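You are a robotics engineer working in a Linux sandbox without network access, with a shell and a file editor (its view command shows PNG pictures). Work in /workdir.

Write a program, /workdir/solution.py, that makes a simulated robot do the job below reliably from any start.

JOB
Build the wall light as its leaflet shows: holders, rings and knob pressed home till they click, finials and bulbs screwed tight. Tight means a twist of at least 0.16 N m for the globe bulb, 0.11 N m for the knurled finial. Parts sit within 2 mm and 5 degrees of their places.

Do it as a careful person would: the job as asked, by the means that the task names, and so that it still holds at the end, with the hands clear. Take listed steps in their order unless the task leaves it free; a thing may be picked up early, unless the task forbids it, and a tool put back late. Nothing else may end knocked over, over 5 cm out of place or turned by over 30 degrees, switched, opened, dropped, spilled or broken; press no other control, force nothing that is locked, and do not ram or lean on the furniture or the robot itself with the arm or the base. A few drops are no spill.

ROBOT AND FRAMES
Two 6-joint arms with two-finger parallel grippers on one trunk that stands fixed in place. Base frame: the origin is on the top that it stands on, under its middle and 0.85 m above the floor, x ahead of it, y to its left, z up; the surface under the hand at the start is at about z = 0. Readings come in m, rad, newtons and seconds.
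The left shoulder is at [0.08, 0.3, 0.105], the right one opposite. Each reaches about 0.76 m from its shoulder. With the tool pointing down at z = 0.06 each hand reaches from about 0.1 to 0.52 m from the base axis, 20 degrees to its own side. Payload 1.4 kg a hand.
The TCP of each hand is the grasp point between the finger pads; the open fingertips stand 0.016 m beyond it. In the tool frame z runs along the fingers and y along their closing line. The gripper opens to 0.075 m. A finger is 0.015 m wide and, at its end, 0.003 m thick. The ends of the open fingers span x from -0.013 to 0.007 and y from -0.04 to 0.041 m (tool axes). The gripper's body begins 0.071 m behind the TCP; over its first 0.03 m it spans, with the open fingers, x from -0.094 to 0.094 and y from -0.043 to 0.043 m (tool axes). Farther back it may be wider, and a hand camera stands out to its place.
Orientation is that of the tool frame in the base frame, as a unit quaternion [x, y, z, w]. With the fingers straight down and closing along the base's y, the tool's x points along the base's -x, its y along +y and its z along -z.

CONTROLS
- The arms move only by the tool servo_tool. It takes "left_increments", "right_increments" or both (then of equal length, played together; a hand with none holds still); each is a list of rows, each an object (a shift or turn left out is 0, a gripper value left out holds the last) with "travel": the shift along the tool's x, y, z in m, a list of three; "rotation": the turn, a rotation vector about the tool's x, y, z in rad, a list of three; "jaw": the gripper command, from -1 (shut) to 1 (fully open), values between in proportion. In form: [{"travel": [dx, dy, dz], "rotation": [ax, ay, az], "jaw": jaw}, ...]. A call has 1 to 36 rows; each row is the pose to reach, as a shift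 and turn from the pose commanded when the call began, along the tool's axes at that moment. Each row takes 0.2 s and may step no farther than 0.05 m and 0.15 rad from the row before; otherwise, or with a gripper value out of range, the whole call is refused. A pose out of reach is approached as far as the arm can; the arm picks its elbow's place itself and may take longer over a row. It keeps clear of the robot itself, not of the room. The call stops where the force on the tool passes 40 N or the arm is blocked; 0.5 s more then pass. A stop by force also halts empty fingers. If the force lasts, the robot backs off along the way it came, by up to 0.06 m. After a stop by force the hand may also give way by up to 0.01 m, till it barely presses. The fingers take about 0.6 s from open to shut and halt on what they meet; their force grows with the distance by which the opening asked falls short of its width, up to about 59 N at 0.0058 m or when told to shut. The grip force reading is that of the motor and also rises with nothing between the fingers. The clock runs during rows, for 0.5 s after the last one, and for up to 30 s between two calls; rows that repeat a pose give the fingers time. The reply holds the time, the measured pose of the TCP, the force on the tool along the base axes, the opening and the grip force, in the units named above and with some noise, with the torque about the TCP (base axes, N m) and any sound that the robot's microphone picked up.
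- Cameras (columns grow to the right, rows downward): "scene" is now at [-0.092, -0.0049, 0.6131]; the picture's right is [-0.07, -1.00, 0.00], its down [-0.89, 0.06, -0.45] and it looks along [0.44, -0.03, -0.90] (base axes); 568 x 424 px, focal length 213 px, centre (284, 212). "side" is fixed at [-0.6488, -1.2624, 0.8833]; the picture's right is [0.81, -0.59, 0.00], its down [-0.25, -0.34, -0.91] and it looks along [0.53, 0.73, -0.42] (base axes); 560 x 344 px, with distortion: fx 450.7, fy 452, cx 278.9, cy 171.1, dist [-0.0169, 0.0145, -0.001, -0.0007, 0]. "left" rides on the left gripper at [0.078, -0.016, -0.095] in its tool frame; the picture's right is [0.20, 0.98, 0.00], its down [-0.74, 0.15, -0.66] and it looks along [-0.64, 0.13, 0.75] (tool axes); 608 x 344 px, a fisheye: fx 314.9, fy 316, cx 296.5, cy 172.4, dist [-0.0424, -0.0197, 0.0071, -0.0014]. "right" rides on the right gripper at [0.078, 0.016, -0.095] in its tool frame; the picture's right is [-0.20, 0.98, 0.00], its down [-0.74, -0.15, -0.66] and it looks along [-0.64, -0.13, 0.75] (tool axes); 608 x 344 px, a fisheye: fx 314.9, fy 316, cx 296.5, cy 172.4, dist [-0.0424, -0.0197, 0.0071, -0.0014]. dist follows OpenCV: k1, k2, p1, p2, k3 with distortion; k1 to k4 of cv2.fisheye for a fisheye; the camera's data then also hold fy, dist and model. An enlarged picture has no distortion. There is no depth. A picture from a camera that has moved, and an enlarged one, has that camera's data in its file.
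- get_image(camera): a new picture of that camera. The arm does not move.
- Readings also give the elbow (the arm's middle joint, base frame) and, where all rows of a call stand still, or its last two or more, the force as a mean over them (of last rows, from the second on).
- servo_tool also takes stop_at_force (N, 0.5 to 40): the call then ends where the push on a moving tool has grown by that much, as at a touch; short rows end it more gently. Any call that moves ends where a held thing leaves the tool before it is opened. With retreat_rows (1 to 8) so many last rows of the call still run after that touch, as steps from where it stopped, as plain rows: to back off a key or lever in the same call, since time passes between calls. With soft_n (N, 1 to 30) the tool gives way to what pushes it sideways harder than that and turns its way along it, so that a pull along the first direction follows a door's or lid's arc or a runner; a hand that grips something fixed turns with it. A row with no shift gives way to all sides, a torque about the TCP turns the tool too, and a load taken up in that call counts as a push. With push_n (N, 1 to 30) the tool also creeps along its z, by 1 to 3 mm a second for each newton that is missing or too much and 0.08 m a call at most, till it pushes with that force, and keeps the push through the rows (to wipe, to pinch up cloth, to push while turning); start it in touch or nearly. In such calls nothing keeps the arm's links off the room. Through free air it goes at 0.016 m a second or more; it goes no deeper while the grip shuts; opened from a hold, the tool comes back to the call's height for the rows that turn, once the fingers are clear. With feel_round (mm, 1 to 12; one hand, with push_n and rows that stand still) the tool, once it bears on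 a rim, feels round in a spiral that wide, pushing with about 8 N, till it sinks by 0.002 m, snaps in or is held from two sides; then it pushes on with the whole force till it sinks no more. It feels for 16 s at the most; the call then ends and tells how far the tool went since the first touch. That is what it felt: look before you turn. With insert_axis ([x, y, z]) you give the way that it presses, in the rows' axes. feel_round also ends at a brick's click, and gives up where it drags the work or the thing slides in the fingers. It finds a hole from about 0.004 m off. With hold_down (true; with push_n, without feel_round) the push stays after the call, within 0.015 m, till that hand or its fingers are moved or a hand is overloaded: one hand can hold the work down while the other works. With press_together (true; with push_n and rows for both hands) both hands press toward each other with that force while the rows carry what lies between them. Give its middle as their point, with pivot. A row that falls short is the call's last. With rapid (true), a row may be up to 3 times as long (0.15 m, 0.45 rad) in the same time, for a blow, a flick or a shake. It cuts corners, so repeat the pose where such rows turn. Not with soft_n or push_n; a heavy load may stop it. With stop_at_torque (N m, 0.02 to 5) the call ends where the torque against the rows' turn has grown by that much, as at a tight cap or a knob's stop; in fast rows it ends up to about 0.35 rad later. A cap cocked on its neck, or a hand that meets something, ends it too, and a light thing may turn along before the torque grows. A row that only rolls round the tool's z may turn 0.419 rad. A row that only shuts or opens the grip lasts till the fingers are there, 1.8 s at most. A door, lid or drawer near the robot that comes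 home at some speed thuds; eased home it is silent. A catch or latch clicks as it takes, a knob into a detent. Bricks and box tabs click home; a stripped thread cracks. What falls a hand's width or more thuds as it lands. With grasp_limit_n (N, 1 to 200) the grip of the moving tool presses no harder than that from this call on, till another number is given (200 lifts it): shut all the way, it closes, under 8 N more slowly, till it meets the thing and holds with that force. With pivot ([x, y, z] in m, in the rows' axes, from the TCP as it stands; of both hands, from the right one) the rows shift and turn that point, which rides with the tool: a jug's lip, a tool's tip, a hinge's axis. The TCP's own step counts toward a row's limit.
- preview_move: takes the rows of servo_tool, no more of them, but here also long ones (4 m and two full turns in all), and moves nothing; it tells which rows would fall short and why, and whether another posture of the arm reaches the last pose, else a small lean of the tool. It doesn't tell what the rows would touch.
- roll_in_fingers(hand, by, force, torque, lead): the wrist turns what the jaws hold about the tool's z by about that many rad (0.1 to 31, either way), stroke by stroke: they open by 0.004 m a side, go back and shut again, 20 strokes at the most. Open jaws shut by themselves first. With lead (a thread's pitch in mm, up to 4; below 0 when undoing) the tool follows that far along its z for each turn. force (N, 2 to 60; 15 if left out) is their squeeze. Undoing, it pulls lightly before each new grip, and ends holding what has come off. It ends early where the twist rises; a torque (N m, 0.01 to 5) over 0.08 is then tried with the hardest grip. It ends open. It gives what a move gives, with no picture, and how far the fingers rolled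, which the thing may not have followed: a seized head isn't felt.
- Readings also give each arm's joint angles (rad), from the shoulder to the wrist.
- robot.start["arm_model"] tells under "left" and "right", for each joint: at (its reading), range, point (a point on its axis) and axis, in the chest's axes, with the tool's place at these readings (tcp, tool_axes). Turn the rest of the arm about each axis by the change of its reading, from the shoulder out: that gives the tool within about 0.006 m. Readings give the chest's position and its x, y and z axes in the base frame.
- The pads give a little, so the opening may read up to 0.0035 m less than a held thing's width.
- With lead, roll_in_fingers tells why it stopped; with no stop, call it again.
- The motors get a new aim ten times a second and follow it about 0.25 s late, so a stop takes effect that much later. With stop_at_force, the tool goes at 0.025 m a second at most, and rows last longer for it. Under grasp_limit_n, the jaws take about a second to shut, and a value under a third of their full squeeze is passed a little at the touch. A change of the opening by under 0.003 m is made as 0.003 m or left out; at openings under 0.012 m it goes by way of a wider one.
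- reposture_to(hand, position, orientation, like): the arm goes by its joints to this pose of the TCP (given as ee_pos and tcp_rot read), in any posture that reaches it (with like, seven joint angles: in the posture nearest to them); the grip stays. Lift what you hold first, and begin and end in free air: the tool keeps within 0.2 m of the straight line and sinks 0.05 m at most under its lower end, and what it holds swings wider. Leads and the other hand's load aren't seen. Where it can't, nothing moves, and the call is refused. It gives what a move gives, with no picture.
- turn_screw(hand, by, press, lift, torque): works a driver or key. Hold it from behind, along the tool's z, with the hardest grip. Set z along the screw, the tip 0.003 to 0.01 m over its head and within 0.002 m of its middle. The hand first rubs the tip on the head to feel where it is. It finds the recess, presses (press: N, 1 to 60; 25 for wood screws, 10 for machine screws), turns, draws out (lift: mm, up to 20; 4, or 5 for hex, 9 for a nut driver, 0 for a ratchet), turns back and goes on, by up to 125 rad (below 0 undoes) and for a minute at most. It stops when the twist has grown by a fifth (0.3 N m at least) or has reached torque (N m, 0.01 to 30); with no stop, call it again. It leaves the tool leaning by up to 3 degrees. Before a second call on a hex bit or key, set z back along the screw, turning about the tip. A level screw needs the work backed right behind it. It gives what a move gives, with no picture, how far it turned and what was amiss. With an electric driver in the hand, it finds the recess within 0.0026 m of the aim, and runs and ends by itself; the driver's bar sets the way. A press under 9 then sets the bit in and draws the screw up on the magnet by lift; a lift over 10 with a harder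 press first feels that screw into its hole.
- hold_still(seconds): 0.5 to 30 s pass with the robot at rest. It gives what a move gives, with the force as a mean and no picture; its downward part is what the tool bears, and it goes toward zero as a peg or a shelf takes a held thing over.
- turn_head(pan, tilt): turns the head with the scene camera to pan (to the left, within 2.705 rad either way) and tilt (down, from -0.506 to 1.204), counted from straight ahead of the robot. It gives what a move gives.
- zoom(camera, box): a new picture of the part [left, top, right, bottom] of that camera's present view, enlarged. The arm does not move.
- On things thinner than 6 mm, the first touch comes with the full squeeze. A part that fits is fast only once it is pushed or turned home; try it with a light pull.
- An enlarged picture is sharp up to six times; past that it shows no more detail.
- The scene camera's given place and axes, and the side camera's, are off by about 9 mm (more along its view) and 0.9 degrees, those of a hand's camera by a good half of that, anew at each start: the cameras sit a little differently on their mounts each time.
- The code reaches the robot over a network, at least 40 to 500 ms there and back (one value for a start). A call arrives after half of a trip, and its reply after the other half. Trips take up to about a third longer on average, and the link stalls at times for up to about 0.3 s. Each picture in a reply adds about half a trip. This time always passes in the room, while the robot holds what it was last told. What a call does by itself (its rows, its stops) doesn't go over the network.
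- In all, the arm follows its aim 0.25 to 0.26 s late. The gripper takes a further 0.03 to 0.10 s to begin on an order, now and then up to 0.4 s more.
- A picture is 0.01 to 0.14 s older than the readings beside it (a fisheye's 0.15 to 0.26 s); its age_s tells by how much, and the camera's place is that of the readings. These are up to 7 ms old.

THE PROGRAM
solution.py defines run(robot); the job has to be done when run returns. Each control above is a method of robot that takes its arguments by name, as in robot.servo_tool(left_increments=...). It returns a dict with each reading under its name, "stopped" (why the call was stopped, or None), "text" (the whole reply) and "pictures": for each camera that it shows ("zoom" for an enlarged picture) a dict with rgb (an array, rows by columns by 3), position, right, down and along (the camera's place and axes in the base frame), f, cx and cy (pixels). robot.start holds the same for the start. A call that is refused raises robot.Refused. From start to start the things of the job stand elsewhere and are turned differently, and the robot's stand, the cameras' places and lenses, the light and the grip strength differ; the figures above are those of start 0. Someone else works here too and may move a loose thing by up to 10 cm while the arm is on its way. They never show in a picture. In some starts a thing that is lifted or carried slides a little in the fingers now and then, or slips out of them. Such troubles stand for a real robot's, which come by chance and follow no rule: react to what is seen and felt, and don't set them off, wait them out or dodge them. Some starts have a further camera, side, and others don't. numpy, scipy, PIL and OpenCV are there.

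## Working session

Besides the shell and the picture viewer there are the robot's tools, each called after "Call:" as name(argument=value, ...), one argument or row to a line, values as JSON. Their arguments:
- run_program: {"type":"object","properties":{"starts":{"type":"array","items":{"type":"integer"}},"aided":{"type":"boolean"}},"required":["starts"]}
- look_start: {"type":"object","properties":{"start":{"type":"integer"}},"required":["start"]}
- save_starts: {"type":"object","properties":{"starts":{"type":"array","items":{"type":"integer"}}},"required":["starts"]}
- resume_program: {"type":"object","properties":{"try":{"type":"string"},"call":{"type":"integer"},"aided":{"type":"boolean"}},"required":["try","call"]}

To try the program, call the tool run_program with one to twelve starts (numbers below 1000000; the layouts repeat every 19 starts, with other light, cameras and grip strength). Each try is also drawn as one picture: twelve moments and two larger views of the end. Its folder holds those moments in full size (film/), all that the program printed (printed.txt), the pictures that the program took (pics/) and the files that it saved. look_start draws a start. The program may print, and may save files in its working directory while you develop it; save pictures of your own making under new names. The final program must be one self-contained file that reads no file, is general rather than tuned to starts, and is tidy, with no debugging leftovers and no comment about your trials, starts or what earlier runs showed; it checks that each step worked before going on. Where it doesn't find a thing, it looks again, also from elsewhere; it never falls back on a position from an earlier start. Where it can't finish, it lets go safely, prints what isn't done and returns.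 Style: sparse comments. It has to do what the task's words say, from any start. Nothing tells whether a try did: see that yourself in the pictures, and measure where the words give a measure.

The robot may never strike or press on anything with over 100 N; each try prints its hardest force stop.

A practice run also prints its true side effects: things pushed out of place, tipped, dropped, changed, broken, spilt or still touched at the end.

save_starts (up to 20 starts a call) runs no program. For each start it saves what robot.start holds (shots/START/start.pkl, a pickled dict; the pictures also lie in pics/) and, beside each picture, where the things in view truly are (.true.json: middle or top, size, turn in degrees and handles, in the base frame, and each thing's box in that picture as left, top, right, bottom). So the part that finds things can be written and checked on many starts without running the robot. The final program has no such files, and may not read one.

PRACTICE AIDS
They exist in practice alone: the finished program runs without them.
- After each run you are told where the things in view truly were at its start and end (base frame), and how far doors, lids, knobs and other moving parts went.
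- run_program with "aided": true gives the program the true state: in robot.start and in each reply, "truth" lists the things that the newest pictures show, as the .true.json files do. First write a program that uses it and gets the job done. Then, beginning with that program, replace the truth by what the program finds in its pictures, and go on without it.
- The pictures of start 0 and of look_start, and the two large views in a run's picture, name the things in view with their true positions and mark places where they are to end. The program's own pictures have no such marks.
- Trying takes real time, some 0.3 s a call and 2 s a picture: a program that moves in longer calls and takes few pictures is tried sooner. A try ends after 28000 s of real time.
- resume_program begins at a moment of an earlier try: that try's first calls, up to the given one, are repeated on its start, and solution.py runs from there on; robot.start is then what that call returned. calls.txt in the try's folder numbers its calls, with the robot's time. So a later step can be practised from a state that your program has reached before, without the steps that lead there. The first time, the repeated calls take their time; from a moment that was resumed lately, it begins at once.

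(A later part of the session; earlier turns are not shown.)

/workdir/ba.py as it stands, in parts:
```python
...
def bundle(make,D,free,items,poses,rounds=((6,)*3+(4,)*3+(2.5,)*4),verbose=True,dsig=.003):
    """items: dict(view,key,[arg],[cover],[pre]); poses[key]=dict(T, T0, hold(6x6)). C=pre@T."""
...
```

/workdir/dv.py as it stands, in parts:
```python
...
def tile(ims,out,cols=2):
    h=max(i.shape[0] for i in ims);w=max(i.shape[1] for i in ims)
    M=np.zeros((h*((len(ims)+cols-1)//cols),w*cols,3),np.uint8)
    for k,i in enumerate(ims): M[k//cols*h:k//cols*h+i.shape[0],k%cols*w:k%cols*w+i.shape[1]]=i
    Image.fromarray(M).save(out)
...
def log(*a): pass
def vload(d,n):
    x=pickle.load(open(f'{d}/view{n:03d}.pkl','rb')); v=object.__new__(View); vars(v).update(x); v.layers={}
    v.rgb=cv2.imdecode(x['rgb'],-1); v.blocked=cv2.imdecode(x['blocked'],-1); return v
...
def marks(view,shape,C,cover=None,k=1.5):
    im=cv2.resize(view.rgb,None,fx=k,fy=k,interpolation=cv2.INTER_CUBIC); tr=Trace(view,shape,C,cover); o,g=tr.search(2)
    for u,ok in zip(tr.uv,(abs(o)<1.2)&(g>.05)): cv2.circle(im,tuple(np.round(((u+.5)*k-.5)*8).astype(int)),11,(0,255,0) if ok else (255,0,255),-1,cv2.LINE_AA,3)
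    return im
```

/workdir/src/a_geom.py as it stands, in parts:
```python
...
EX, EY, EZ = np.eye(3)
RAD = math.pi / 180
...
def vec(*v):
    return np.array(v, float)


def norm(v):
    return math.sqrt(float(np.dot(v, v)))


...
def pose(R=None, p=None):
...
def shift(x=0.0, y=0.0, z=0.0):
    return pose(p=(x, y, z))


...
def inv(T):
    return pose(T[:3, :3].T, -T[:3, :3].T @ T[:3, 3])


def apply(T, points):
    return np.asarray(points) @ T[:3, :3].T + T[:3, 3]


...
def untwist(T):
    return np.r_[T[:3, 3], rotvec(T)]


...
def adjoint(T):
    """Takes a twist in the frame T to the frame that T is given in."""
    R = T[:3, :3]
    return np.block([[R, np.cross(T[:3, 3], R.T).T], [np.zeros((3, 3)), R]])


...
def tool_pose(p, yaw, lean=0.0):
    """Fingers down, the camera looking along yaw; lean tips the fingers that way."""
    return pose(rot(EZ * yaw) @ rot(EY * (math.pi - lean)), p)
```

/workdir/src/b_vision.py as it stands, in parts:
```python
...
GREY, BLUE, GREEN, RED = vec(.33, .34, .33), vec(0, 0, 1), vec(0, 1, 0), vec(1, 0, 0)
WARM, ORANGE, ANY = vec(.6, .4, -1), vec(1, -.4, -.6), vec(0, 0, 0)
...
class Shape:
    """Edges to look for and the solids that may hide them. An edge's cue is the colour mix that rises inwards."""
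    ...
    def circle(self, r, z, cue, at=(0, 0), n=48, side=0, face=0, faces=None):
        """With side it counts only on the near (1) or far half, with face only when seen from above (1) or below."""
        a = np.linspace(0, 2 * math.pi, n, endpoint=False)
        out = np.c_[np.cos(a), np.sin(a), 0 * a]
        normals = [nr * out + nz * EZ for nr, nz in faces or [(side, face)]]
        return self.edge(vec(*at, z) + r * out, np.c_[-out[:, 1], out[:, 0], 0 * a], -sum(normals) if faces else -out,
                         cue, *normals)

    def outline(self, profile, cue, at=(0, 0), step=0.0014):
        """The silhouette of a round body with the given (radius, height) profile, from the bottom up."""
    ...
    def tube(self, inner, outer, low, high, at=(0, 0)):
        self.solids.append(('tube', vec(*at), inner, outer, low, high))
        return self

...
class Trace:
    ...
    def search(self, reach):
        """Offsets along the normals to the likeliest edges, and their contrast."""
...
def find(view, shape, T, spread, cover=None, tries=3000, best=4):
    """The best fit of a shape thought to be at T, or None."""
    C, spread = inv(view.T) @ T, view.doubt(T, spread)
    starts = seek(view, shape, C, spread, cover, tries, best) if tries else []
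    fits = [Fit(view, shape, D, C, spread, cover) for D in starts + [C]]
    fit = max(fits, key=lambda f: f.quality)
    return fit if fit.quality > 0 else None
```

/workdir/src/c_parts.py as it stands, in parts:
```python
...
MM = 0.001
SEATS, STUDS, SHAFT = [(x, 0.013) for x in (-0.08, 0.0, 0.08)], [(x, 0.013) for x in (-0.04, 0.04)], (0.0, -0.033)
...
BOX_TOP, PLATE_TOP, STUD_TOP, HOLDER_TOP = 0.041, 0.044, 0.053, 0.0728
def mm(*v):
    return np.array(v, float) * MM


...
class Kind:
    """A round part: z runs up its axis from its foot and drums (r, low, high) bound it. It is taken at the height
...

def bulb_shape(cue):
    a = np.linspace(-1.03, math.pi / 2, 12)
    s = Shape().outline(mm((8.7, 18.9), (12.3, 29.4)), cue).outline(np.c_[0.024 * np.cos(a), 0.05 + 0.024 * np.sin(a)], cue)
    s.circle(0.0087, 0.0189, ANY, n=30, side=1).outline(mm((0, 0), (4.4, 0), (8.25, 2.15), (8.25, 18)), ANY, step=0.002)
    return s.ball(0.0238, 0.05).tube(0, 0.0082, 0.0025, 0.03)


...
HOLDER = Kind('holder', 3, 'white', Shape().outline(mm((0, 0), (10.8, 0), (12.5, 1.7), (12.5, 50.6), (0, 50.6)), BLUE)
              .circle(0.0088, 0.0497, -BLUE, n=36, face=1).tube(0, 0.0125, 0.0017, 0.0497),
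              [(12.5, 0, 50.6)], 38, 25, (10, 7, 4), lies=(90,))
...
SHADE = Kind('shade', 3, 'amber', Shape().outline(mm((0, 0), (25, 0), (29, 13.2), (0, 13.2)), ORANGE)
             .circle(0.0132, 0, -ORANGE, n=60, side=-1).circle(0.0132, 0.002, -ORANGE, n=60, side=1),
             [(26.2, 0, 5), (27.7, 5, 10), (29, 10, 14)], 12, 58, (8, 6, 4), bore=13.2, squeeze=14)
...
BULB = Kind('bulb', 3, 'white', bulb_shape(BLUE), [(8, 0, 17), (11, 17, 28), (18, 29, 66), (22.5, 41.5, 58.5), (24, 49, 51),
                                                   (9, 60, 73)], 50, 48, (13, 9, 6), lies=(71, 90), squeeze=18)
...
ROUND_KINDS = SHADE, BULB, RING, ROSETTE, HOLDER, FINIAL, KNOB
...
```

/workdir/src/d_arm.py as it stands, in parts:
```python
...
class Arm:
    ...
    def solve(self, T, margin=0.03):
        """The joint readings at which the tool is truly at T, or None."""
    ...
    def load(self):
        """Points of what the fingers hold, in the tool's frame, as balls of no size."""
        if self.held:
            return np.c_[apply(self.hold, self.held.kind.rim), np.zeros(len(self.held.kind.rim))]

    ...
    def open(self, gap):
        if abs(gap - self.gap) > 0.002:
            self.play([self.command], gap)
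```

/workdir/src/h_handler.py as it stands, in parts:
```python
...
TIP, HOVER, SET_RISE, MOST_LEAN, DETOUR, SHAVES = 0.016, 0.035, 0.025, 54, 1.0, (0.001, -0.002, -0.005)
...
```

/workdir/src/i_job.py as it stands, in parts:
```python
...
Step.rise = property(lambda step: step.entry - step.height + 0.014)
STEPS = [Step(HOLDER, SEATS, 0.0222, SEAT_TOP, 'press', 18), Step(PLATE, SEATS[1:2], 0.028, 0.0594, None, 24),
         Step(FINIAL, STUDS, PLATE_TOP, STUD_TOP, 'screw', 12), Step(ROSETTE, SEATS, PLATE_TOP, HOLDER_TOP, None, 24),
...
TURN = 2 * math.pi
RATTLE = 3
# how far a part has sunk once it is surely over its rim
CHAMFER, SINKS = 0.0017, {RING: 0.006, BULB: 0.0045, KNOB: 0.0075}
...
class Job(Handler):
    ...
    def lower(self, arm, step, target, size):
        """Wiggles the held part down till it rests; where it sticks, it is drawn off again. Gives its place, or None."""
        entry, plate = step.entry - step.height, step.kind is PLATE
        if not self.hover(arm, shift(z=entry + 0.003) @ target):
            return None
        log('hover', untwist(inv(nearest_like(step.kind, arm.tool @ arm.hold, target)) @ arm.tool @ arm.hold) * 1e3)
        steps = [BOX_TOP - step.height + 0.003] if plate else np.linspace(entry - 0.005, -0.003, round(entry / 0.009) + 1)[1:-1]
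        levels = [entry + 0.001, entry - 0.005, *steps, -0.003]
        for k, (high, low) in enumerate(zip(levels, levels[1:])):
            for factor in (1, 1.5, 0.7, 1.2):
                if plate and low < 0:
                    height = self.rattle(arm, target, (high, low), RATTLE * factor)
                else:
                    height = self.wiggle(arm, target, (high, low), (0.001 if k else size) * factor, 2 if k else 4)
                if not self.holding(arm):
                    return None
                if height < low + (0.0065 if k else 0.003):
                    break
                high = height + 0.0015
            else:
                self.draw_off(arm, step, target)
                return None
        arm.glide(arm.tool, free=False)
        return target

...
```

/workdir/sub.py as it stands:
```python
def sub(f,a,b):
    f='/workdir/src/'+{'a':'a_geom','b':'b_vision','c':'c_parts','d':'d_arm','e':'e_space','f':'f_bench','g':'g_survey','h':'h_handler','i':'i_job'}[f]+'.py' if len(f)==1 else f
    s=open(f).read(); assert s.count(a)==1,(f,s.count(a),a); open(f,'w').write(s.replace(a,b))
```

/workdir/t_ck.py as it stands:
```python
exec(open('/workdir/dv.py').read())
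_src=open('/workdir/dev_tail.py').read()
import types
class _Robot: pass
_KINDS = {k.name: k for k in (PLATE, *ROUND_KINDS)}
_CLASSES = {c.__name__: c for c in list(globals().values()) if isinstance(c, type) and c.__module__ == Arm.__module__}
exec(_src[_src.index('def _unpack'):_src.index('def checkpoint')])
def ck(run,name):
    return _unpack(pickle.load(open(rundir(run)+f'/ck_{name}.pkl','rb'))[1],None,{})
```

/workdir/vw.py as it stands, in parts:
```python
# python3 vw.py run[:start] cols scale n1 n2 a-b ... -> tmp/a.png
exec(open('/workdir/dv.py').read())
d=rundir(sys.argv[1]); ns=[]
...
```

View /workdir/tmp/a.png

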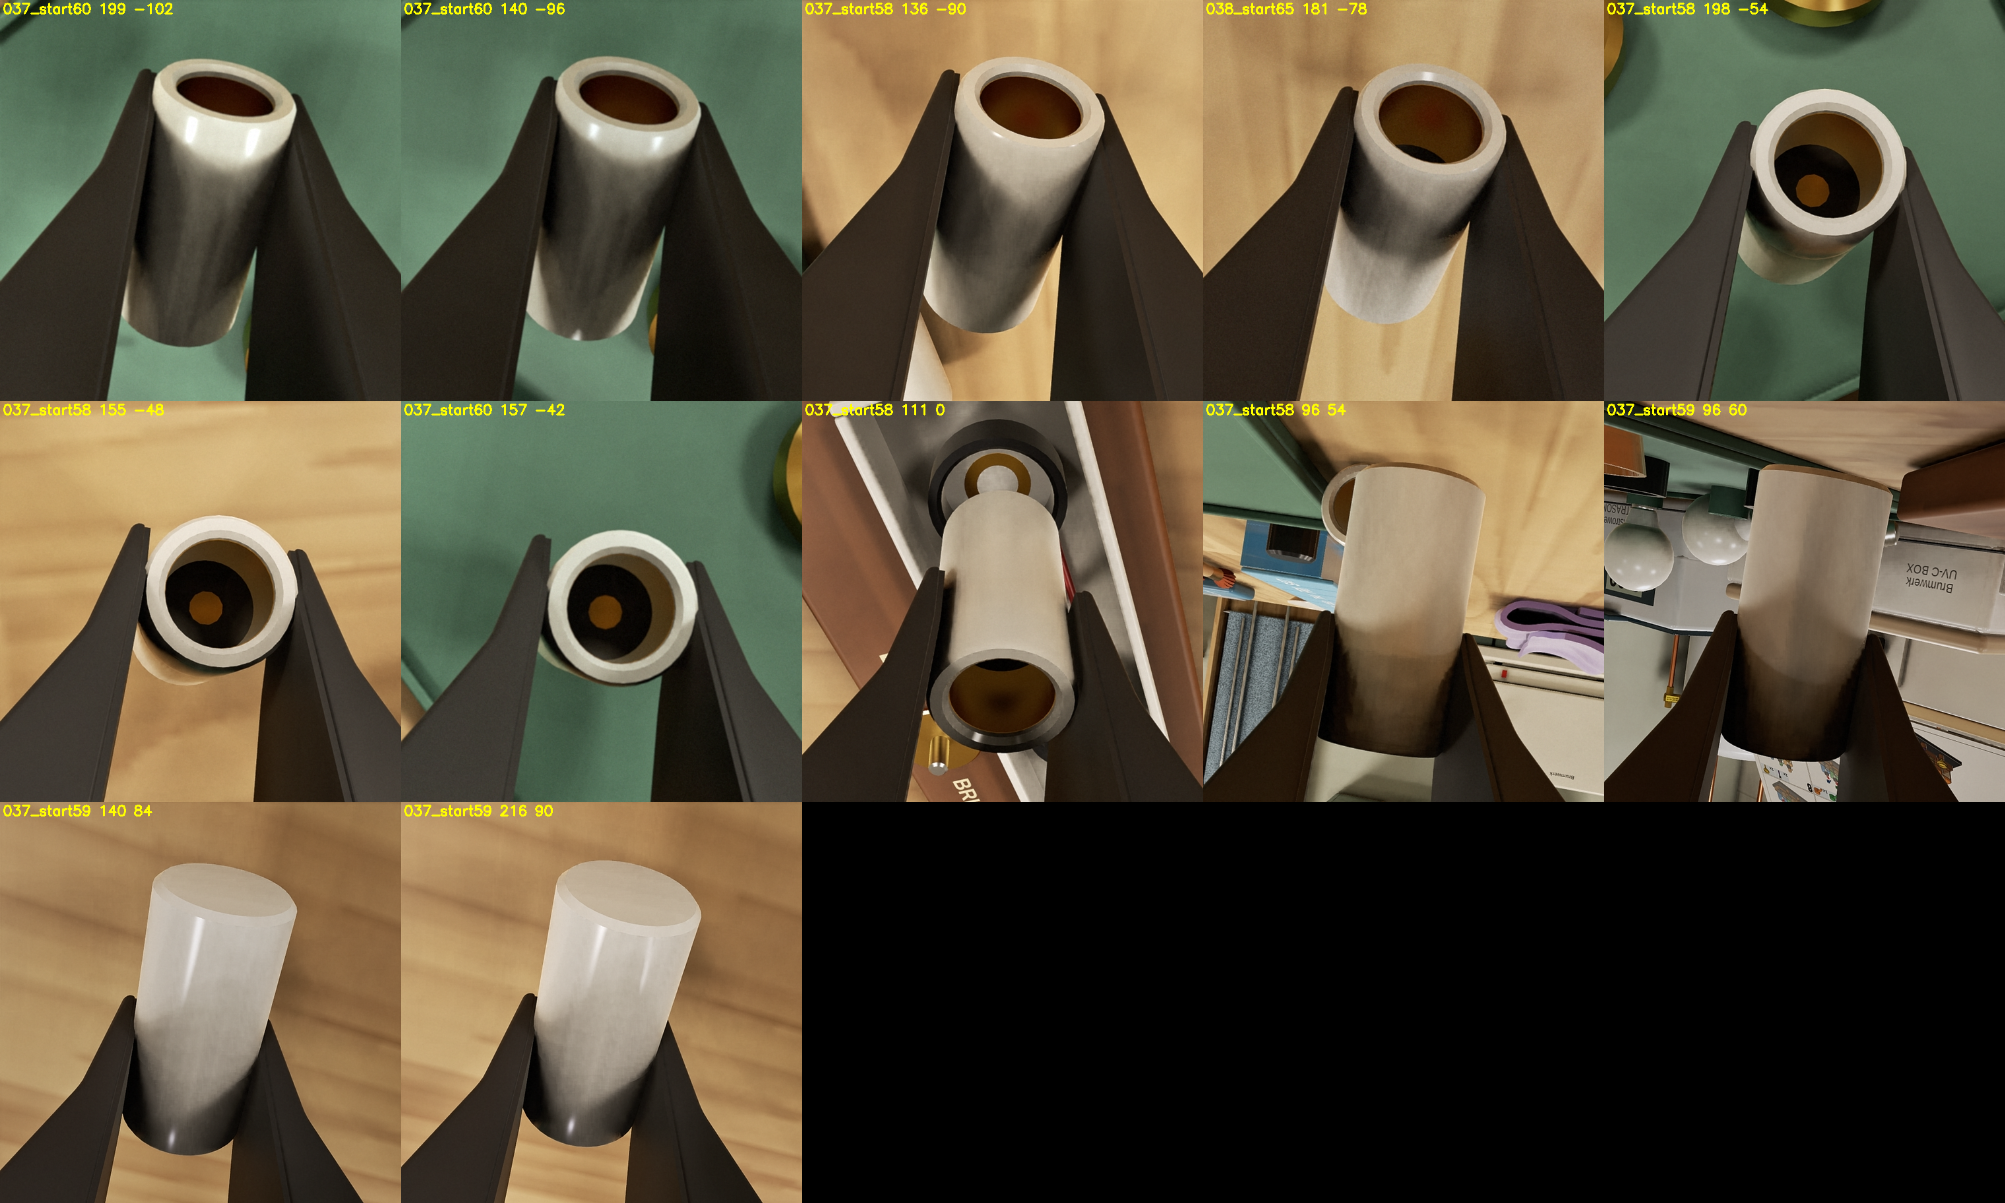

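```bash
cd /workdir && cat > t_hold.py <<'E'
exec(open('/workdir/t_ck.py').read()); exec(open('/workdir/ba.py').read().split('\n',1)[1])
import re
def make(D):
    r,H,c,cz,rt,zt,rm,zm,rf=(D[k] for k in 'r H c cz rt zt rm zm rf'.split())
    return Shape().outline([(0,0),(r-c,0),(r,cz),(r,zt),(rt,H),(0,H)],ANY).circle(rm,zm,-BLUE,n=48,face=1).circle(rf,H,ANY,n=36,face=1).circle(rt,H,ANY,n=48,face=1).tube(0,r,cz,.047)
D=dict(r=.0125,H=.0506,c=.0013,cz=.0013,rt=.0116,zt=.048,rm=.0086,zm=.0494,rf=.0098)
items=[];poses={};cnt=collections.Counter()
for d in sorted(glob.glob('/workdir/runs/03[789]_*')):
    want={}
    for l in open(d+'/log.txt'):
        m=re.search(r'plan holder \w+ (direct)?.*lean (\S+)',l)
        if m: lean=float(m[2]); direct=m[1]; first=True
        m=re.search(r'gripped (\S+).*\[(.*)\]',l)
        if m: dz=float(m[2].split()[2])*MM; w=float(m[1])
        if 'held holder' in l and first and w<.03 and cnt[lean]<(30 if lean==0 else 8): want[int(l.split()[0])]=lean,dz; first=False; cnt[lean]+=1
    for f in sorted(glob.glob(d+'/view*.pkl'))[:130]:
        x=pickle.load(open(f,'rb'))
        if x['call'] in want:
            v=vload(d,x['n']); v.cov*=0; lean,dz=want[x['call']]
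            G=shift(z=dz*(lean==0))@tool_pose(EZ*HOLDER.grip,0,lean*RAD)@shift(x=.002,z=.010-TIP)
            C=inv(v.eye)@inv(G); about=adjoint(G@pose(p=apply(inv(G),EZ*HOLDER.grip)))
            sp=about*(vec(.001,.0005,.001,.004,.004,.008) if lean==0 else vec(.003,.0005,.003,.008,.08,.008))
            fit=find(v,make(D),v.T@C,sp,tries=4000); v.layers={}
            key=(d[-11:],x['call']); items.append(dict(view=v,key=key,about=about,G=G,lean=lean)); poses[key]=dict(T=fit.C,T0=C,hold=np.linalg.inv(sp@sp.T))
print(len(items))
D=bundle(make,D,list(D),items,poses,rounds=(6,6,4,4,3,2.5,2.5,2.5))
for lean in sorted(cnt):
    E=np.array([np.linalg.solve(i['about'],untwist(inv(poses[i['key']]['T0'])@poses[i['key']]['T'])) for i in items if i['lean']==lean])*1e3
    print(lean,len(E),E.mean(0).round(1),E.std(0).round(1),np.mean([i['q'] for i in items if i['lean']==lean]).round(2))
tile([marks(i['view'],make(D),i['C'])[100:850,200:700] for i in [next(i for i in items if i['lean']==l) for l in (0,-96,-54,54)]],'/workdir/tmp/a.png',4)
E
time python3 t_hold.py
```

```text
89
q 0.87 r=12.53(0.01) H=50.96(0.06) c=1.32(0.08) cz=1.25(0.05) rt=11.71(0.02) zt=49.43(0.09) rm=8.75(0.01) zm=49.93(0.06) rf=9.81(0.01)
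-102.0 2 [-1.9  0.1  1.2  0.2 17.9 -1. ] [0.5 0.1 1.6 0.6 0.1 2.7] 0.71
-96.0 2 [-1.1  0.   2.8 -0.1 32.6  0.5] [0.3 0.  0.9 0.6 1.6 5.8] 0.78
-90.0 7 [-0.8 -0.  -1.1  0.  35.4  3. ] [ 0.6  0.   1.   0.  12.8  9.2] 0.8
-78.0 1 [-0.8 -0.1  1.   2.5 21.4 11.7] [0. 0. 0. 0. 0. 0.] 0.81
-54.0 2 [ 0.6 -0.   4.2  1.1  1.5  1.6] [0.  0.1 0.1 1.7 1.8 2.4] 0.78
-48.0 8 [-0.1  0.1  3.6  0.6 28.   0.6] [ 0.7  0.1  1.7  1.9 33.6  2.1] 0.67
-42.0 8 [ 0.   0.1  2.6 -3.1 37.2 -2.8] [ 1.2  0.2  1.9  4.7 17.9  4.2] 0.82
0.0 30 [-0.3 -0.  -0.7  0.3  0.8 -0. ] [0.8 0.1 0.2 3.4 2.1 0. ] 0.91
54.0 8 [ -0.5  -0.    1.4   0.2 -20.5  -0.2] [ 0.6  0.1  1.6  4.  15.3  5.5] 0.92
60.0 8 [ -0.7   0.    4.8  -0.2 -15.4   0.3] [ 0.7  0.1  1.8  2.5 12.8  4.3] 0.9
84.0 8 [-1.   0.   0.2  0.2 -1.9 -2. ] [1.1 0.1 2.6 0.8 4.3 7.3] 1.0
90.0 5 [-0.2 -0.   2.1 -0.  -9.5  3.9] [0.5 0.1 3.  0.  6.9 9.5] 0.98
real	0m59.898s
user	0m57.377s
sys	0m2.561s
```

View /workdir/tmp/a.png

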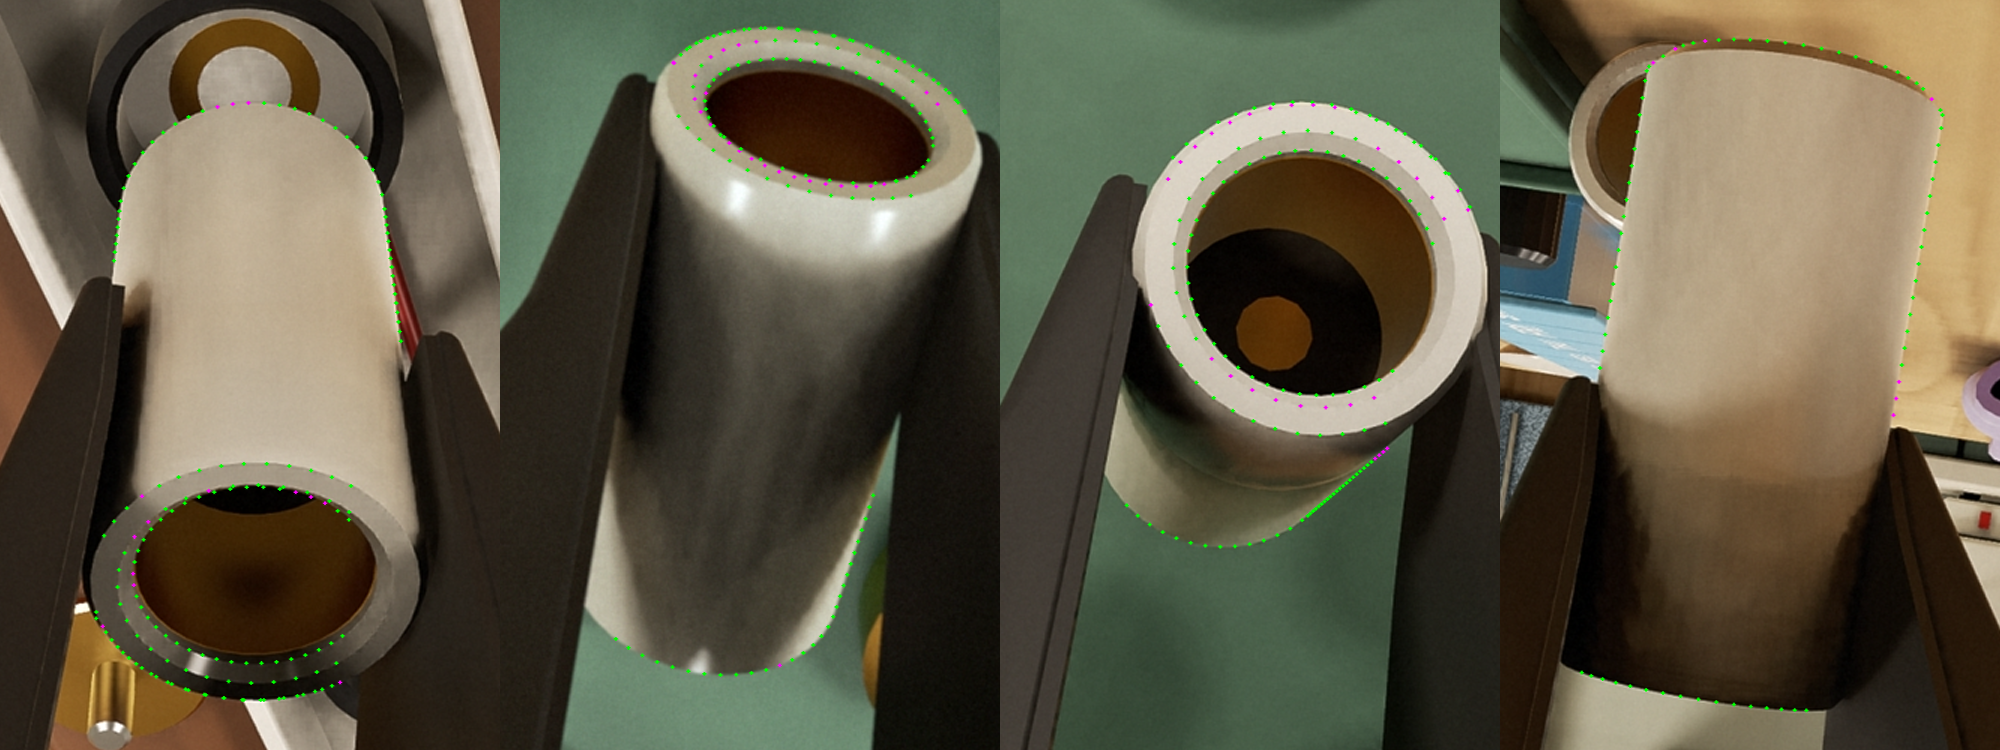

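```bash
cd /workdir && cat > t_hold2.py <<'E'
exec(open('/workdir/t_ck.py').read())
import re
prof=mm((0,0),(11.2,0),(12.5,1.3),(12.5,49.4),(11.7,51),(0,51))
A=Shape().outline(prof,BLUE).circle(.00875,.05,-BLUE,n=36,face=1).tube(0,.0125,.0013,.047)
B=Shape().outline(prof,ANY).circle(.00875,.05,-BLUE,n=48,face=1).circle(.0098,.051,ANY,n=36,face=1).circle(.0117,.051,ANY,n=48,face=1).tube(0,.0125,.0013,.047)
Cc=Shape().outline(prof,ANY).circle(.00875,.05,-BLUE,n=48,face=1).circle(.0117,.051,ANY,n=48,face=1).tube(0,.0125,.0013,.047)
R=collections.defaultdict(list)
for (d,call),n,G in pickle.load(open('/workdir/tmp/hold.pkl','rb')):
    v=vload('/workdir/runs/'+d,n); v.cov*=0
    C=inv(v.eye)@inv(G); about=adjoint(G@pose(p=apply(inv(G),EZ*HOLDER.grip)))
    for name,s in (('old',HOLDER.shape),('A',A),('B',B),('C',Cc)):
        for doubt,tilt in ((1,.008),(1,.03),(4,.1)):
            f=find(v,s,v.T@C,about*vec(.0012*doubt,.0005,.001*doubt,.008,tilt,.008),tries=1500*doubt)
            R[name,doubt,tilt].append(np.r_[f.quality*100,np.linalg.solve(about,untwist(inv(C)@f.C))*1e3])
np.set_printoptions(precision=1)
for k,E in R.items(): E=np.array(E); print(k,E.mean(0)[:6],E.std(0)[:6],E[:,0].min().round(),abs(E[:,5]).max().round())
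E
time python3 t_hold2.py
```

```text
('old', 1, 0.008) [76.3 -0.3 -0.  -0.1  1.7 -0.1] [7.3 0.8 0.1 0.7 4.2 7.8] 31.0 18.0
('old', 1, 0.03) [77.1 -0.4 -0.  -0.1  1.6  1.5] [ 6.9  0.7  0.1  0.8  4.2 13.1] 35.0 41.0
('old', 4, 0.1) [80.2 -1.9  0.3  2.   2.7 23.2] [ 7.6  1.3  0.2  2.3  4.4 13.2] 67.0 42.0
('A', 1, 0.008) [79.2 -0.3 -0.  -0.4  0.8 -1.5] [8.2 0.8 0.1 0.7 4.3 5.3] 32.0 14.0
('A', 1, 0.03) [79.3 -0.2 -0.  -0.5  0.6 -3.1] [8.3 0.8 0.1 0.7 3.9 9.2] 30.0 32.0
('A', 4, 0.1) [74.8 -1.   0.1  1.  -0.1  2.5] [ 7.9  1.5  0.2  2.5  4.8 17.5] 62.0 41.0
('B', 1, 0.008) [94.  -0.3 -0.1 -0.5  0.4  1.3] [8.8 0.8 0.1 0.8 4.1 3.9] 25.0 14.0
('B', 1, 0.03) [94.  -0.3 -0.1 -0.6  0.3  1.2] [8.9 0.8 0.1 0.8 4.1 4.9] 24.0 21.0
('B', 4, 0.1) [95.1 -0.4 -0.  -0.3  0.6  1.7] [2.  0.8 0.1 2.3 4.9 4.7] 89.0 21.0
('C', 1, 0.008) [95.  -0.3 -0.  -0.6  0.5  0.9] [8.8 0.8 0.1 0.8 4.2 3.9] 26.0 13.0
('C', 1, 0.03) [94.9 -0.3 -0.  -0.6  0.5  0.6] [8.9 0.8 0.1 0.7 4.1 5.1] 25.0 24.0
('C', 4, 0.1) [96.  -0.3 -0.  -0.3  0.7  1.3] [2.  0.8 0.1 2.3 4.9 4.7] 89.0 21.0
real	4m12.044s
user	4m6.560s
sys	0m5.332s
```

```bash
cd /workdir && cat > t_held2.py <<'E'
import glob,re,sys,collections,numpy as np
np.set_printoptions(precision=1,suppress=True,linewidth=200)
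R=collections.defaultdict(list)
for d in sorted(glob.glob('/workdir/runs/%03d_*'%int(sys.argv[1]))):
    for l in open(d+'/log.txt'):
        m=re.search(r'plan \w+ \w+ (direct)?.*lean (\S+)',l)
        if m: lean=float(m[2]); direct=m[1]; first=True
        m=re.search(r'held (\w+) (\S+) \[(.*?)\] (\S+) \[(.*?)\]',l)
        if m and direct and first:
            first=False; R[m[1]].append([100*float(m[2]),*map(float,m[3].split()),100*float(m[4]),*map(float,m[5].split())])
for k,E in R.items():
    E=np.array(E); i=[0,1,3,5]; j=[7,8,10,12]; mad=lambda X:1.5*np.median(abs(X-np.median(X,0)),0)
    print(k,len(E),np.median(E[:,i],0),mad(E[:,i]),'wide',np.median(E[:,j],0),mad(E[:,j]),'differ',(np.linalg.norm(E[:,1:4]-E[:,8:11],axis=1)>1).sum(),'minq',np.sort(E[:,0])[:3])
E
python3 t_held2.py 37; grep -n "outside\|0\.0497\|50\.6\|0\.0506\|HOLDER_TOP\|0\.0088" src/*.py | cut -c1-190; sed -n 176,310p src/c_parts.py
```

```text
holder 36 [78.5 -0.7 -0.8 -2. ] [ 6.   0.8  0.5 13.5] wide [81.  -2.2  0.9 25. ] [7.5 1.  1.5 8.6] differ 22 minq [67. 68. 70.]
plate 13 [89.  -0.  -0.1 -3.6] [3.  0.9 0.8 2.9] wide [89.  -0.  -0.1 -3.7] [3.  0.8 0.8 2.8] differ 0 minq [76. 84. 88.]
finial 18 [77.5 -0.3 -0.9  2.7] [9.  1.  0.9 4.3] wide [78.  -0.1 -1.   1.6] [9.  1.2 1.2 4.6] differ 0 minq [65. 65. 67.]
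rosette 27 [94.  -0.4 -0.9  0.5] [3.  0.5 1.  4. ] wide [94.  -0.4 -0.9  1.1] [3.  0.4 1.1 5.9] differ 0 minq [83. 87. 87.]
shade 28 [62.  -0.3 -2.  -5.6] [5.3 0.9 1.5 5.5] wide [ 61.5  -0.1  -1.9 -14.4] [ 8.2  0.8  1.5 19.3] differ 3 minq [40. 52. 57.]
ring 27 [94.  -0.2 -1.3  1. ] [4.5 0.8 1.6 3.2] wide [95.  -0.1 -1.4  1.4] [3.  0.8 1.7 6. ] differ 1 minq [75. 83. 88.]
bulb 28 [71.  -0.2 -0.2  9.1] [ 3.8  1.1  1.1 18.3] wide [72.  -0.2 -0.2  9.4] [ 3.   1.1  1.1 26.9] differ 2 minq [64. 64. 66.]
knob 4 [71.  -0.3 -0.3  4.2] [7.5 0.1 0.5 7.1] wide [74.  -0.1 -0.5 35.9] [10.5  0.3  1.8 21.8] differ 1 minq [49. 68. 74.]
src/c_parts.py:8:BOX_TOP, PLATE_TOP, STUD_TOP, HOLDER_TOP = 0.041, 0.044, 0.053, 0.0728
src/c_parts.py:61:        self.shape = self.outside = shape
src/c_parts.py:102:HOLDER = Kind('holder', 3, 'white', Shape().outline(mm((0, 0), (10.8, 0), (12.5, 1.7), (12.5, 50.6), (0, 50.6)), BLUE)
src/c_parts.py:103:              .circle(0.0088, 0.0497, -BLUE, n=36, face=1).tube(0, 0.0125, 0.0017, 0.0497),
src/c_parts.py:104:              [(12.5, 0, 50.6)], 38, 25, (10, 7, 4), lies=(90,))
src/c_parts.py:107:              .circle(0.00885, 0.03, ANY, n=40, side=1).tube(0, 0.0069, 0, 0.01).tube(0, 0.0049, 0, 0.032)
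src/c_parts.py:108:              .tube(0, 0.0088, 0.02, 0.03), [(7, 0, 10), (5, 10, 19), (9, 19, 32)], 25, 17.7, (6, 4, 2.5), lies=(84,))
src/c_parts.py:125:SHADE.outside = Shape().outline(mm((25, 0), (29, 13.2), (0, 13.2)), ORANGE).tube(0.0132, 0.025, 0, 0.002).tube(0.025, 0.026, 0, 0.012)
src/c_parts.py:126:BULB.outside = bulb_shape(ANY)
src/c_parts.py:132:MOUTHS = functools.reduce(lambda s, at: s.circle(0.0088, 0.0719, -BLUE, at, 60).circle(0.0125, 0.0719, ANY, at, 60),
src/c_parts.py:160:    inside, outside = share(view, kind.tint, apply(T, kind.flesh)), share(view, kind.tint, halo)
src/c_parts.py:161:    return min(1, 0.2 + 1.3 * inside) * min(1, 1.25 - outside)
src/f_bench.py:173:            shape.add(thing.kind.outside, *thing.place[:3, 3], edges=not shaded)
src/h_handler.py:280:        T, shape, fits = view.T @ inv(arm.eye) @ arm.hold, kind.outside if kind is BULB else kind.shape, []
src/i_job.py:9:         Step(FINIAL, STUDS, PLATE_TOP, STUD_TOP, 'screw', 12), Step(ROSETTE, SEATS, PLATE_TOP, HOLDER_TOP, None, 24),
src/i_job.py:10:         Step(SHADE, SEATS, 0.056, HOLDER_TOP, None, 24), Step(RING, SEATS, 0.059, HOLDER_TOP, 'press', 24),
src/i_job.py:11:         Step(BULB, SEATS, 0.055, HOLDER_TOP, 'screw', 42), Step(KNOB, [SHAFT], 0.0225, SHAFT_TOP, 'press', 18)]
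src/i_job.py:35:            cover = [(SHEET if plate else arm.held.kind.outside, inv(arm.eye) @ arm.hold)]
src/i_job.py:37:            cover = [(cover.kind.outside, inv(view.T) @ cover.T)]
src/i_job.py:242:        fit = find(board.view, step.kind.outside, board.T @ shift(z=min(reach, 0.01) / 2) @ place,


def mouth_end(view, T):
    """1 where a holder's dark mouth is at the top of T, -1 where it is at the foot, 0 where no end is in sight."""
    for end, z in ((1, HOLDER.height - 0.001), (-1, 0.001)):
        face = view.project(apply(T, [EZ * z + r * heading(a) for r in (0.003, 0.006, 0.0095) for a in range(19)]))
        sight = view.T[:3, 3] - apply(T, EZ * z)
        facing = end * T[:3, 2] @ unit(sight)
        if facing > 0.24 and facing * view.f / norm(sight) > 450 and view.usable(face).mean() > 0.7:
            tones = sample(view.tone(), face[view.usable(face)][None])[0].mean(1)
            return end if np.subtract(*np.percentile(tones, (85, 15))) > 0.3 else -end
    return 0


def axis_hidden(view, kind, T):
    """Does a bulb's globe hide its neck, so that the view does not tell where it points?"""
    return kind is BULB and (Trace(view, kind.shape, inv(view.T) @ T).points[:, 2] < 0.03).sum() < 16


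def rest_fit(view, kind, T, side=0.002, tries=300, among=None):
    """The fit of a part that rests near T, with a score that also counts its colour.
    With among, the shapes and poses of what it has fallen on, it may be askew and at another height."""
    lying = abs(T[2, 2]) < 0.9
    tilt = 0.15 if among else (0.15 if kind is BULB else 0.06) if lying else 0.05 if kind is BULB else 0.004
    turn = 0.15 if lying or among else 0.03 if kind is PLATE else 1e-4
    if axis_hidden(view, kind, T):
        tilt = turn = 0.002
    cover = [(shape, inv(view.T) @ S) for shape, S in among or [(CUP, T)] * (kind is BULB and not lying)]
    fit = find(view, kind.shape, T, kind.spread(T, side, side if among else 0.0015, turn, tilt), cover, tries, best=2)
    end = mouth_end(view, fit.T) if fit and kind is HOLDER else 1
    if end < 0 or (fit and kind is RING and fit.T[2, 2] < 0):
        T = fit.T @ shift(z=kind.height) @ pose(rot(EX * math.pi))
        fit = find(view, kind.shape, T, kind.spread(T, 0.001, 0.0015, turn / 5, tilt / 2), cover, 0)
    if fit:
        vague = (lying or bool(among)) and axis_hidden(view, kind, fit.T)
        fit.kind, fit.sure, fit.askew = kind, end != 0 and not vague, bool(among)
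        fit.score = fit.quality * colour_score(view, kind, fit.T) * (0.8 if vague else 0.88 if kind is KNOB and lying else 1)
        for shape, S in among or ():
            body = apply(inv(S) @ fit.T, 0.8 * kind.rim + 0.2 * kind.middle * EZ)
            fit.score *= max(0, 1 - 2 * (shape.hides(body, body + 1e-4) | (body[:, 2] < -0.003)).mean())
    return fit


def spot(view, kind, floor, allowed, taken, most=8, among=None):
    """Fits of the parts of a kind in a view; floor(xy) is the height they rest on, allowed(xy) where they may be."""
    px = view.f / norm(view.on_level(view.size / 2, 0.01) - view.T[:3, 3])
    k = max(1, int(px / 1250))
    small = view.layers.setdefault(k, view.reduced(k))
    grid = np.stack(np.meshgrid(*(np.arange(0, n, 4) for n in small.size)), -1)
    region = allowed(small.on_level(grid, min(kind.radius, kind.middle))[..., :2]) & (small.rays(grid) @ small.T[2, :3] < 0)
    region = cv2.resize(region.astype(np.uint8), small.blocked.shape[::-1], interpolation=cv2.INTER_NEAREST)
    mask = (small.tint(kind.tint) * region * (small.blocked == 0)).astype(np.float32)
    for other, T in taken:
        cv2.fillConvexPoly(mask, silhouette(small, other, T), 0)
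        cv2.polylines(mask, [silhouette(small, other, T)], True, 0, 5)
    size = px / k * max(kind.radius, 0.4 * kind.height if kind is not BULB else 0)
    turns = 8 if kind is KNOB else 16
    postures = [(t * RAD, n * 2 * math.pi / turns, 0) for t in kind.lies for n in range(turns)]
    if among:
        postures = [(t * RAD, n * 2 * math.pi / turns, up) for t, turns in TUMBLES for n in range(turns) for up in (0, 0.02)]

    def placed(uv, tilt, yaw, up):
        height, level = kind.centre(kind.resting((0, 0), 0, tilt, yaw))[2], 0.003
        for _ in range(2):
            level = floor(small.on_level(uv, height + level)[:2]) + up
        return kind.resting(small.on_level(uv, height + level)[:2], level, tilt, yaw)

    found = []
    for _ in range(most):
        density = cv2.blur(cv2.blur(mask, (int(1.6 * size) | 1,) * 2), (int(size) | 1,) * 2)
        _, peak, _, uv = cv2.minMaxLoc(density)
        if peak < 0.12:
            break
        trials = [(*slide(small, kind.shape, placed(uv, *p), 0.7 * size + 4), p) for p in [(0, 0, 0)] + postures]
        trials = [t for t in trials[:1] + sorted(trials[1:], key=lambda t: -t[0])[:8 if among else 3] if t[0] > 0.3]
        fits = [rest_fit(small, kind, placed(uv + move, *p), *(0.006, 1000, among) * bool(among)) for _, move, p in trials]
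        fits = [f for f in fits if f and f.score > 0.35 and allowed(kind.centre(f.T)[:2])]
        fits = [rest_fit(view, kind, f.T, 0.003 if among else 0.001, 0, among) if k > 1 else f for f in fits]
        fit = max(filter(None, fits), key=lambda f: f.score, default=None)
        cv2.circle(mask, uv, int(0.9 * size), 0, -1)
        if fit and fit.score > 0.35:
            cv2.fillConvexPoly(mask, silhouette(small, kind, fit.T), 0)
            cv2.polylines(mask, [silhouette(small, kind, fit.T)], True, 0, 5)
            found.append(fit)
    return found


def plan_match(view, channels, z, patches, yaws, best=3, near=None):
    """Poses at which a pattern of (channel, worth, x, y, half x, half y) patches best matches the bench seen from above."""
    cell = 0.004
    xs, ys = np.arange(-0.05, 0.62, cell), np.arange(-0.8, 0.95, cell)
    cells = np.stack(np.meshgrid(xs, ys, [z], indexing='ij'), -1)[:, :, 0]
    uv = view.project(cells)
    maps = [np.where(view.usable(uv), sample(c.astype(np.float32), uv), np.float32(0.4)) for c in channels]
    offsets = np.stack(np.meshgrid(*[np.arange(-42, 43) * cell] * 2, indexing='ij'), -1)
    inside = (cells[..., 0] > 0.12) & (cells[..., 0] < 0.46) & (near(cells[..., :2]) if near else True)
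    found = []
    for yaw in yaws:
        local, kernels = offsets @ rot(EZ * yaw)[:2, :2], np.zeros((len(maps), 85, 85), np.float32)
        for channel, worth, x, y, half_x, half_y in patches:
            patch = (abs(local - (x, y)) <= (half_x, half_y)).all(-1)
            kernels[channel] += worth * patch / patch.sum()
        _, value, _, (j, i) = cv2.minMaxLoc(sum(cv2.filter2D(m, -1, k) for m, k in zip(maps, kernels)), np.uint8(inside))
        found.append((value, shift(xs[i], ys[j]) @ spin(yaw)))
    return [T for _, T in sorted(found, key=lambda f: -f[0])[:best]]


def board_guesses(view):
    bare = view.tint('wood') | view.tint('green')
    channels = bare, view.tint('white'), ~(bare | view.tint('white') | view.tint('black'))
    patches = [(0, -1, 0, 0, 0.133, 0.048), (1, 1, 0, 0.013, 0.115, 0.022), (2, 1, 0, -0.033, 0.13, 0.014),
               (2, 0.25, 0.126, 0, 0.007, 0.046), (2, 0.25, -0.126, 0, 0.007, 0.046),
               (0, 0.3, 0, -0.068, 0.13, 0.01), (0, 0.3, 0, 0.068, 0.13, 0.01)]
    return plan_match(view, channels, 0.026, patches, np.arange(0, 360, 6) * RAD, 6)


def tray_guess(view, half, near):
    a, b = half
    patches = [(0, 1, 0, 0, a, b), (1, -1, 0, 0, a, b)] + [
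        (c, w, *p) for c, w in ((0, -0.2), (1, 0.1)) for s in (-1, 1)
        for p in ((s * (a + 0.012), 0, 0.01, b), (0, s * (b + 0.012), a, 0.01))]
    return plan_match(view, (view.tint('green'), view.tint('wood')), 0.006, patches, np.arange(-24, 25, 3) * RAD, 1, near)[0]


def tray_shape(half):
    return Shape().oblong(*half, 0.007, vec(-1.6, 1.3, 0), trim=0.005)


def plate_guesses(view, near):
    channels = ~(view.tint('wood') | view.tint('green')) | view.tint('white'), view.tint('black') | view.tint('green')
    patches = [(0, 1, 0, 0, 0.118, 0.026), (0, -0.3, 0, 0.046, 0.12, 0.008), (0, -0.3, 0, -0.046, 0.12, 0.008),
               (1, -1, 0, 0, 0.118, 0.026)] + [(1, 0.4, x, 0, 0.009, 0.009) for x in (-0.08, 0, 0.08)]
    return plan_match(view, channels, 0.02, patches, np.arange(0, 180, 5) * RAD, 3, near)
```

```bash
cd /workdir && cat > tmp/e.py <<'E'
exec(open('sub.py').read())
sub('c','0.053, 0.0728','0.053, 0.0732')
sub('c','''HOLDER = Kind('holder', 3, 'white', Shape().outline(mm((0, 0), (10.8, 0), (12.5, 1.7), (12.5, 50.6), (0, 50.6)), BLUE)
              .circle(0.0088, 0.0497, -BLUE, n=36, face=1).tube(0, 0.0125, 0.0017, 0.0497),
              [(12.5, 0, 50.6)], 38, 25, (10, 7, 4), lies=(90,))
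''','''HOLDER = Kind('holder', 3, 'white', holder_shape(BLUE), [(12.5, 0, 51)], 38, 25, (10, 7, 4), lies=(90,))
''')
sub('c','''def bulb_shape(cue):''','''def holder_shape(cue):
    s = Shape().outline(mm((0, 0), (11.2, 0), (12.5, 1.3), (12.5, 49.4), (11.7, 51), (0, 51)), cue)
    return s.circle(0.00875, 0.05, -BLUE, n=42, face=1).tube(0, 0.0125, 0.0013, 0.049)


def bulb_shape(cue):''')
sub('c','''BULB.outside = bulb_shape(ANY)
''','''BULB.outside, HOLDER.outside = bulb_shape(ANY), holder_shape(ANY).circle(0.0117, 0.051, ANY, face=1)
''')
sub('c','''MOUTHS = functools.reduce(lambda s, at: s.circle(0.0088, 0.0719, -BLUE, at, 60).circle(0.0125, 0.0719, ANY, at, 60),
                          SEATS, Shape())''','''MOUTHS = functools.reduce(lambda s, at: s.circle(0.00875, HOLDER_TOP - MM, -BLUE, at, 60).circle(0.0117, HOLDER_TOP, ANY, at, 60),
                          SEATS, Shape())''')
sub('h','kind.outside if kind is BULB else kind.shape','kind.shape if kind is SHADE else kind.outside')
sub('i','0.028, 0.0594','0.028, 0.0598')
sub('i','RATTLE = 3\n','')
sub('i','RATTLE * factor','3.8 * max(1, factor)')
E
python3 tmp/e.py
cat > t_x.py <<'E'
exec(open('/workdir/dv.py').read())
import re
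kind={k.name:k for k in ROUND_KINDS}[sys.argv[1]]; ims=[]
for d in sorted(glob.glob('/workdir/runs/03[047]_*')):
    want={}
    for l in open(d+'/log.txt'):
        m=re.search(r'plan \w+ \w+ (direct)?.*lean (\S+)',l)
        if m: lean=float(m[2]); first=True
        if 'held '+kind.name in l and first: want[int(l.split()[0])]=lean; first=False
    for f in sorted(glob.glob(d+'/view*.pkl')) if want else ():
        x=pickle.load(open(f,'rb'))
        if x['call'] in want:
            v=vload(d,x['n']); im=v.rgb.copy(); cv2.putText(im,'%s %d %d'%(d[-11:],x['call'],want[x['call']]),(4,20),0,.7,(255,255,0),2); ims.append(np.uint8(255*(im/255.)**.6))
print(len(ims)); tile([cv2.resize(b,None,fx=.66,fy=.66) for b in ims][:10],'/workdir/tmp/a.png',5)
E
python3 t_x.py knob
```

```text
15
```

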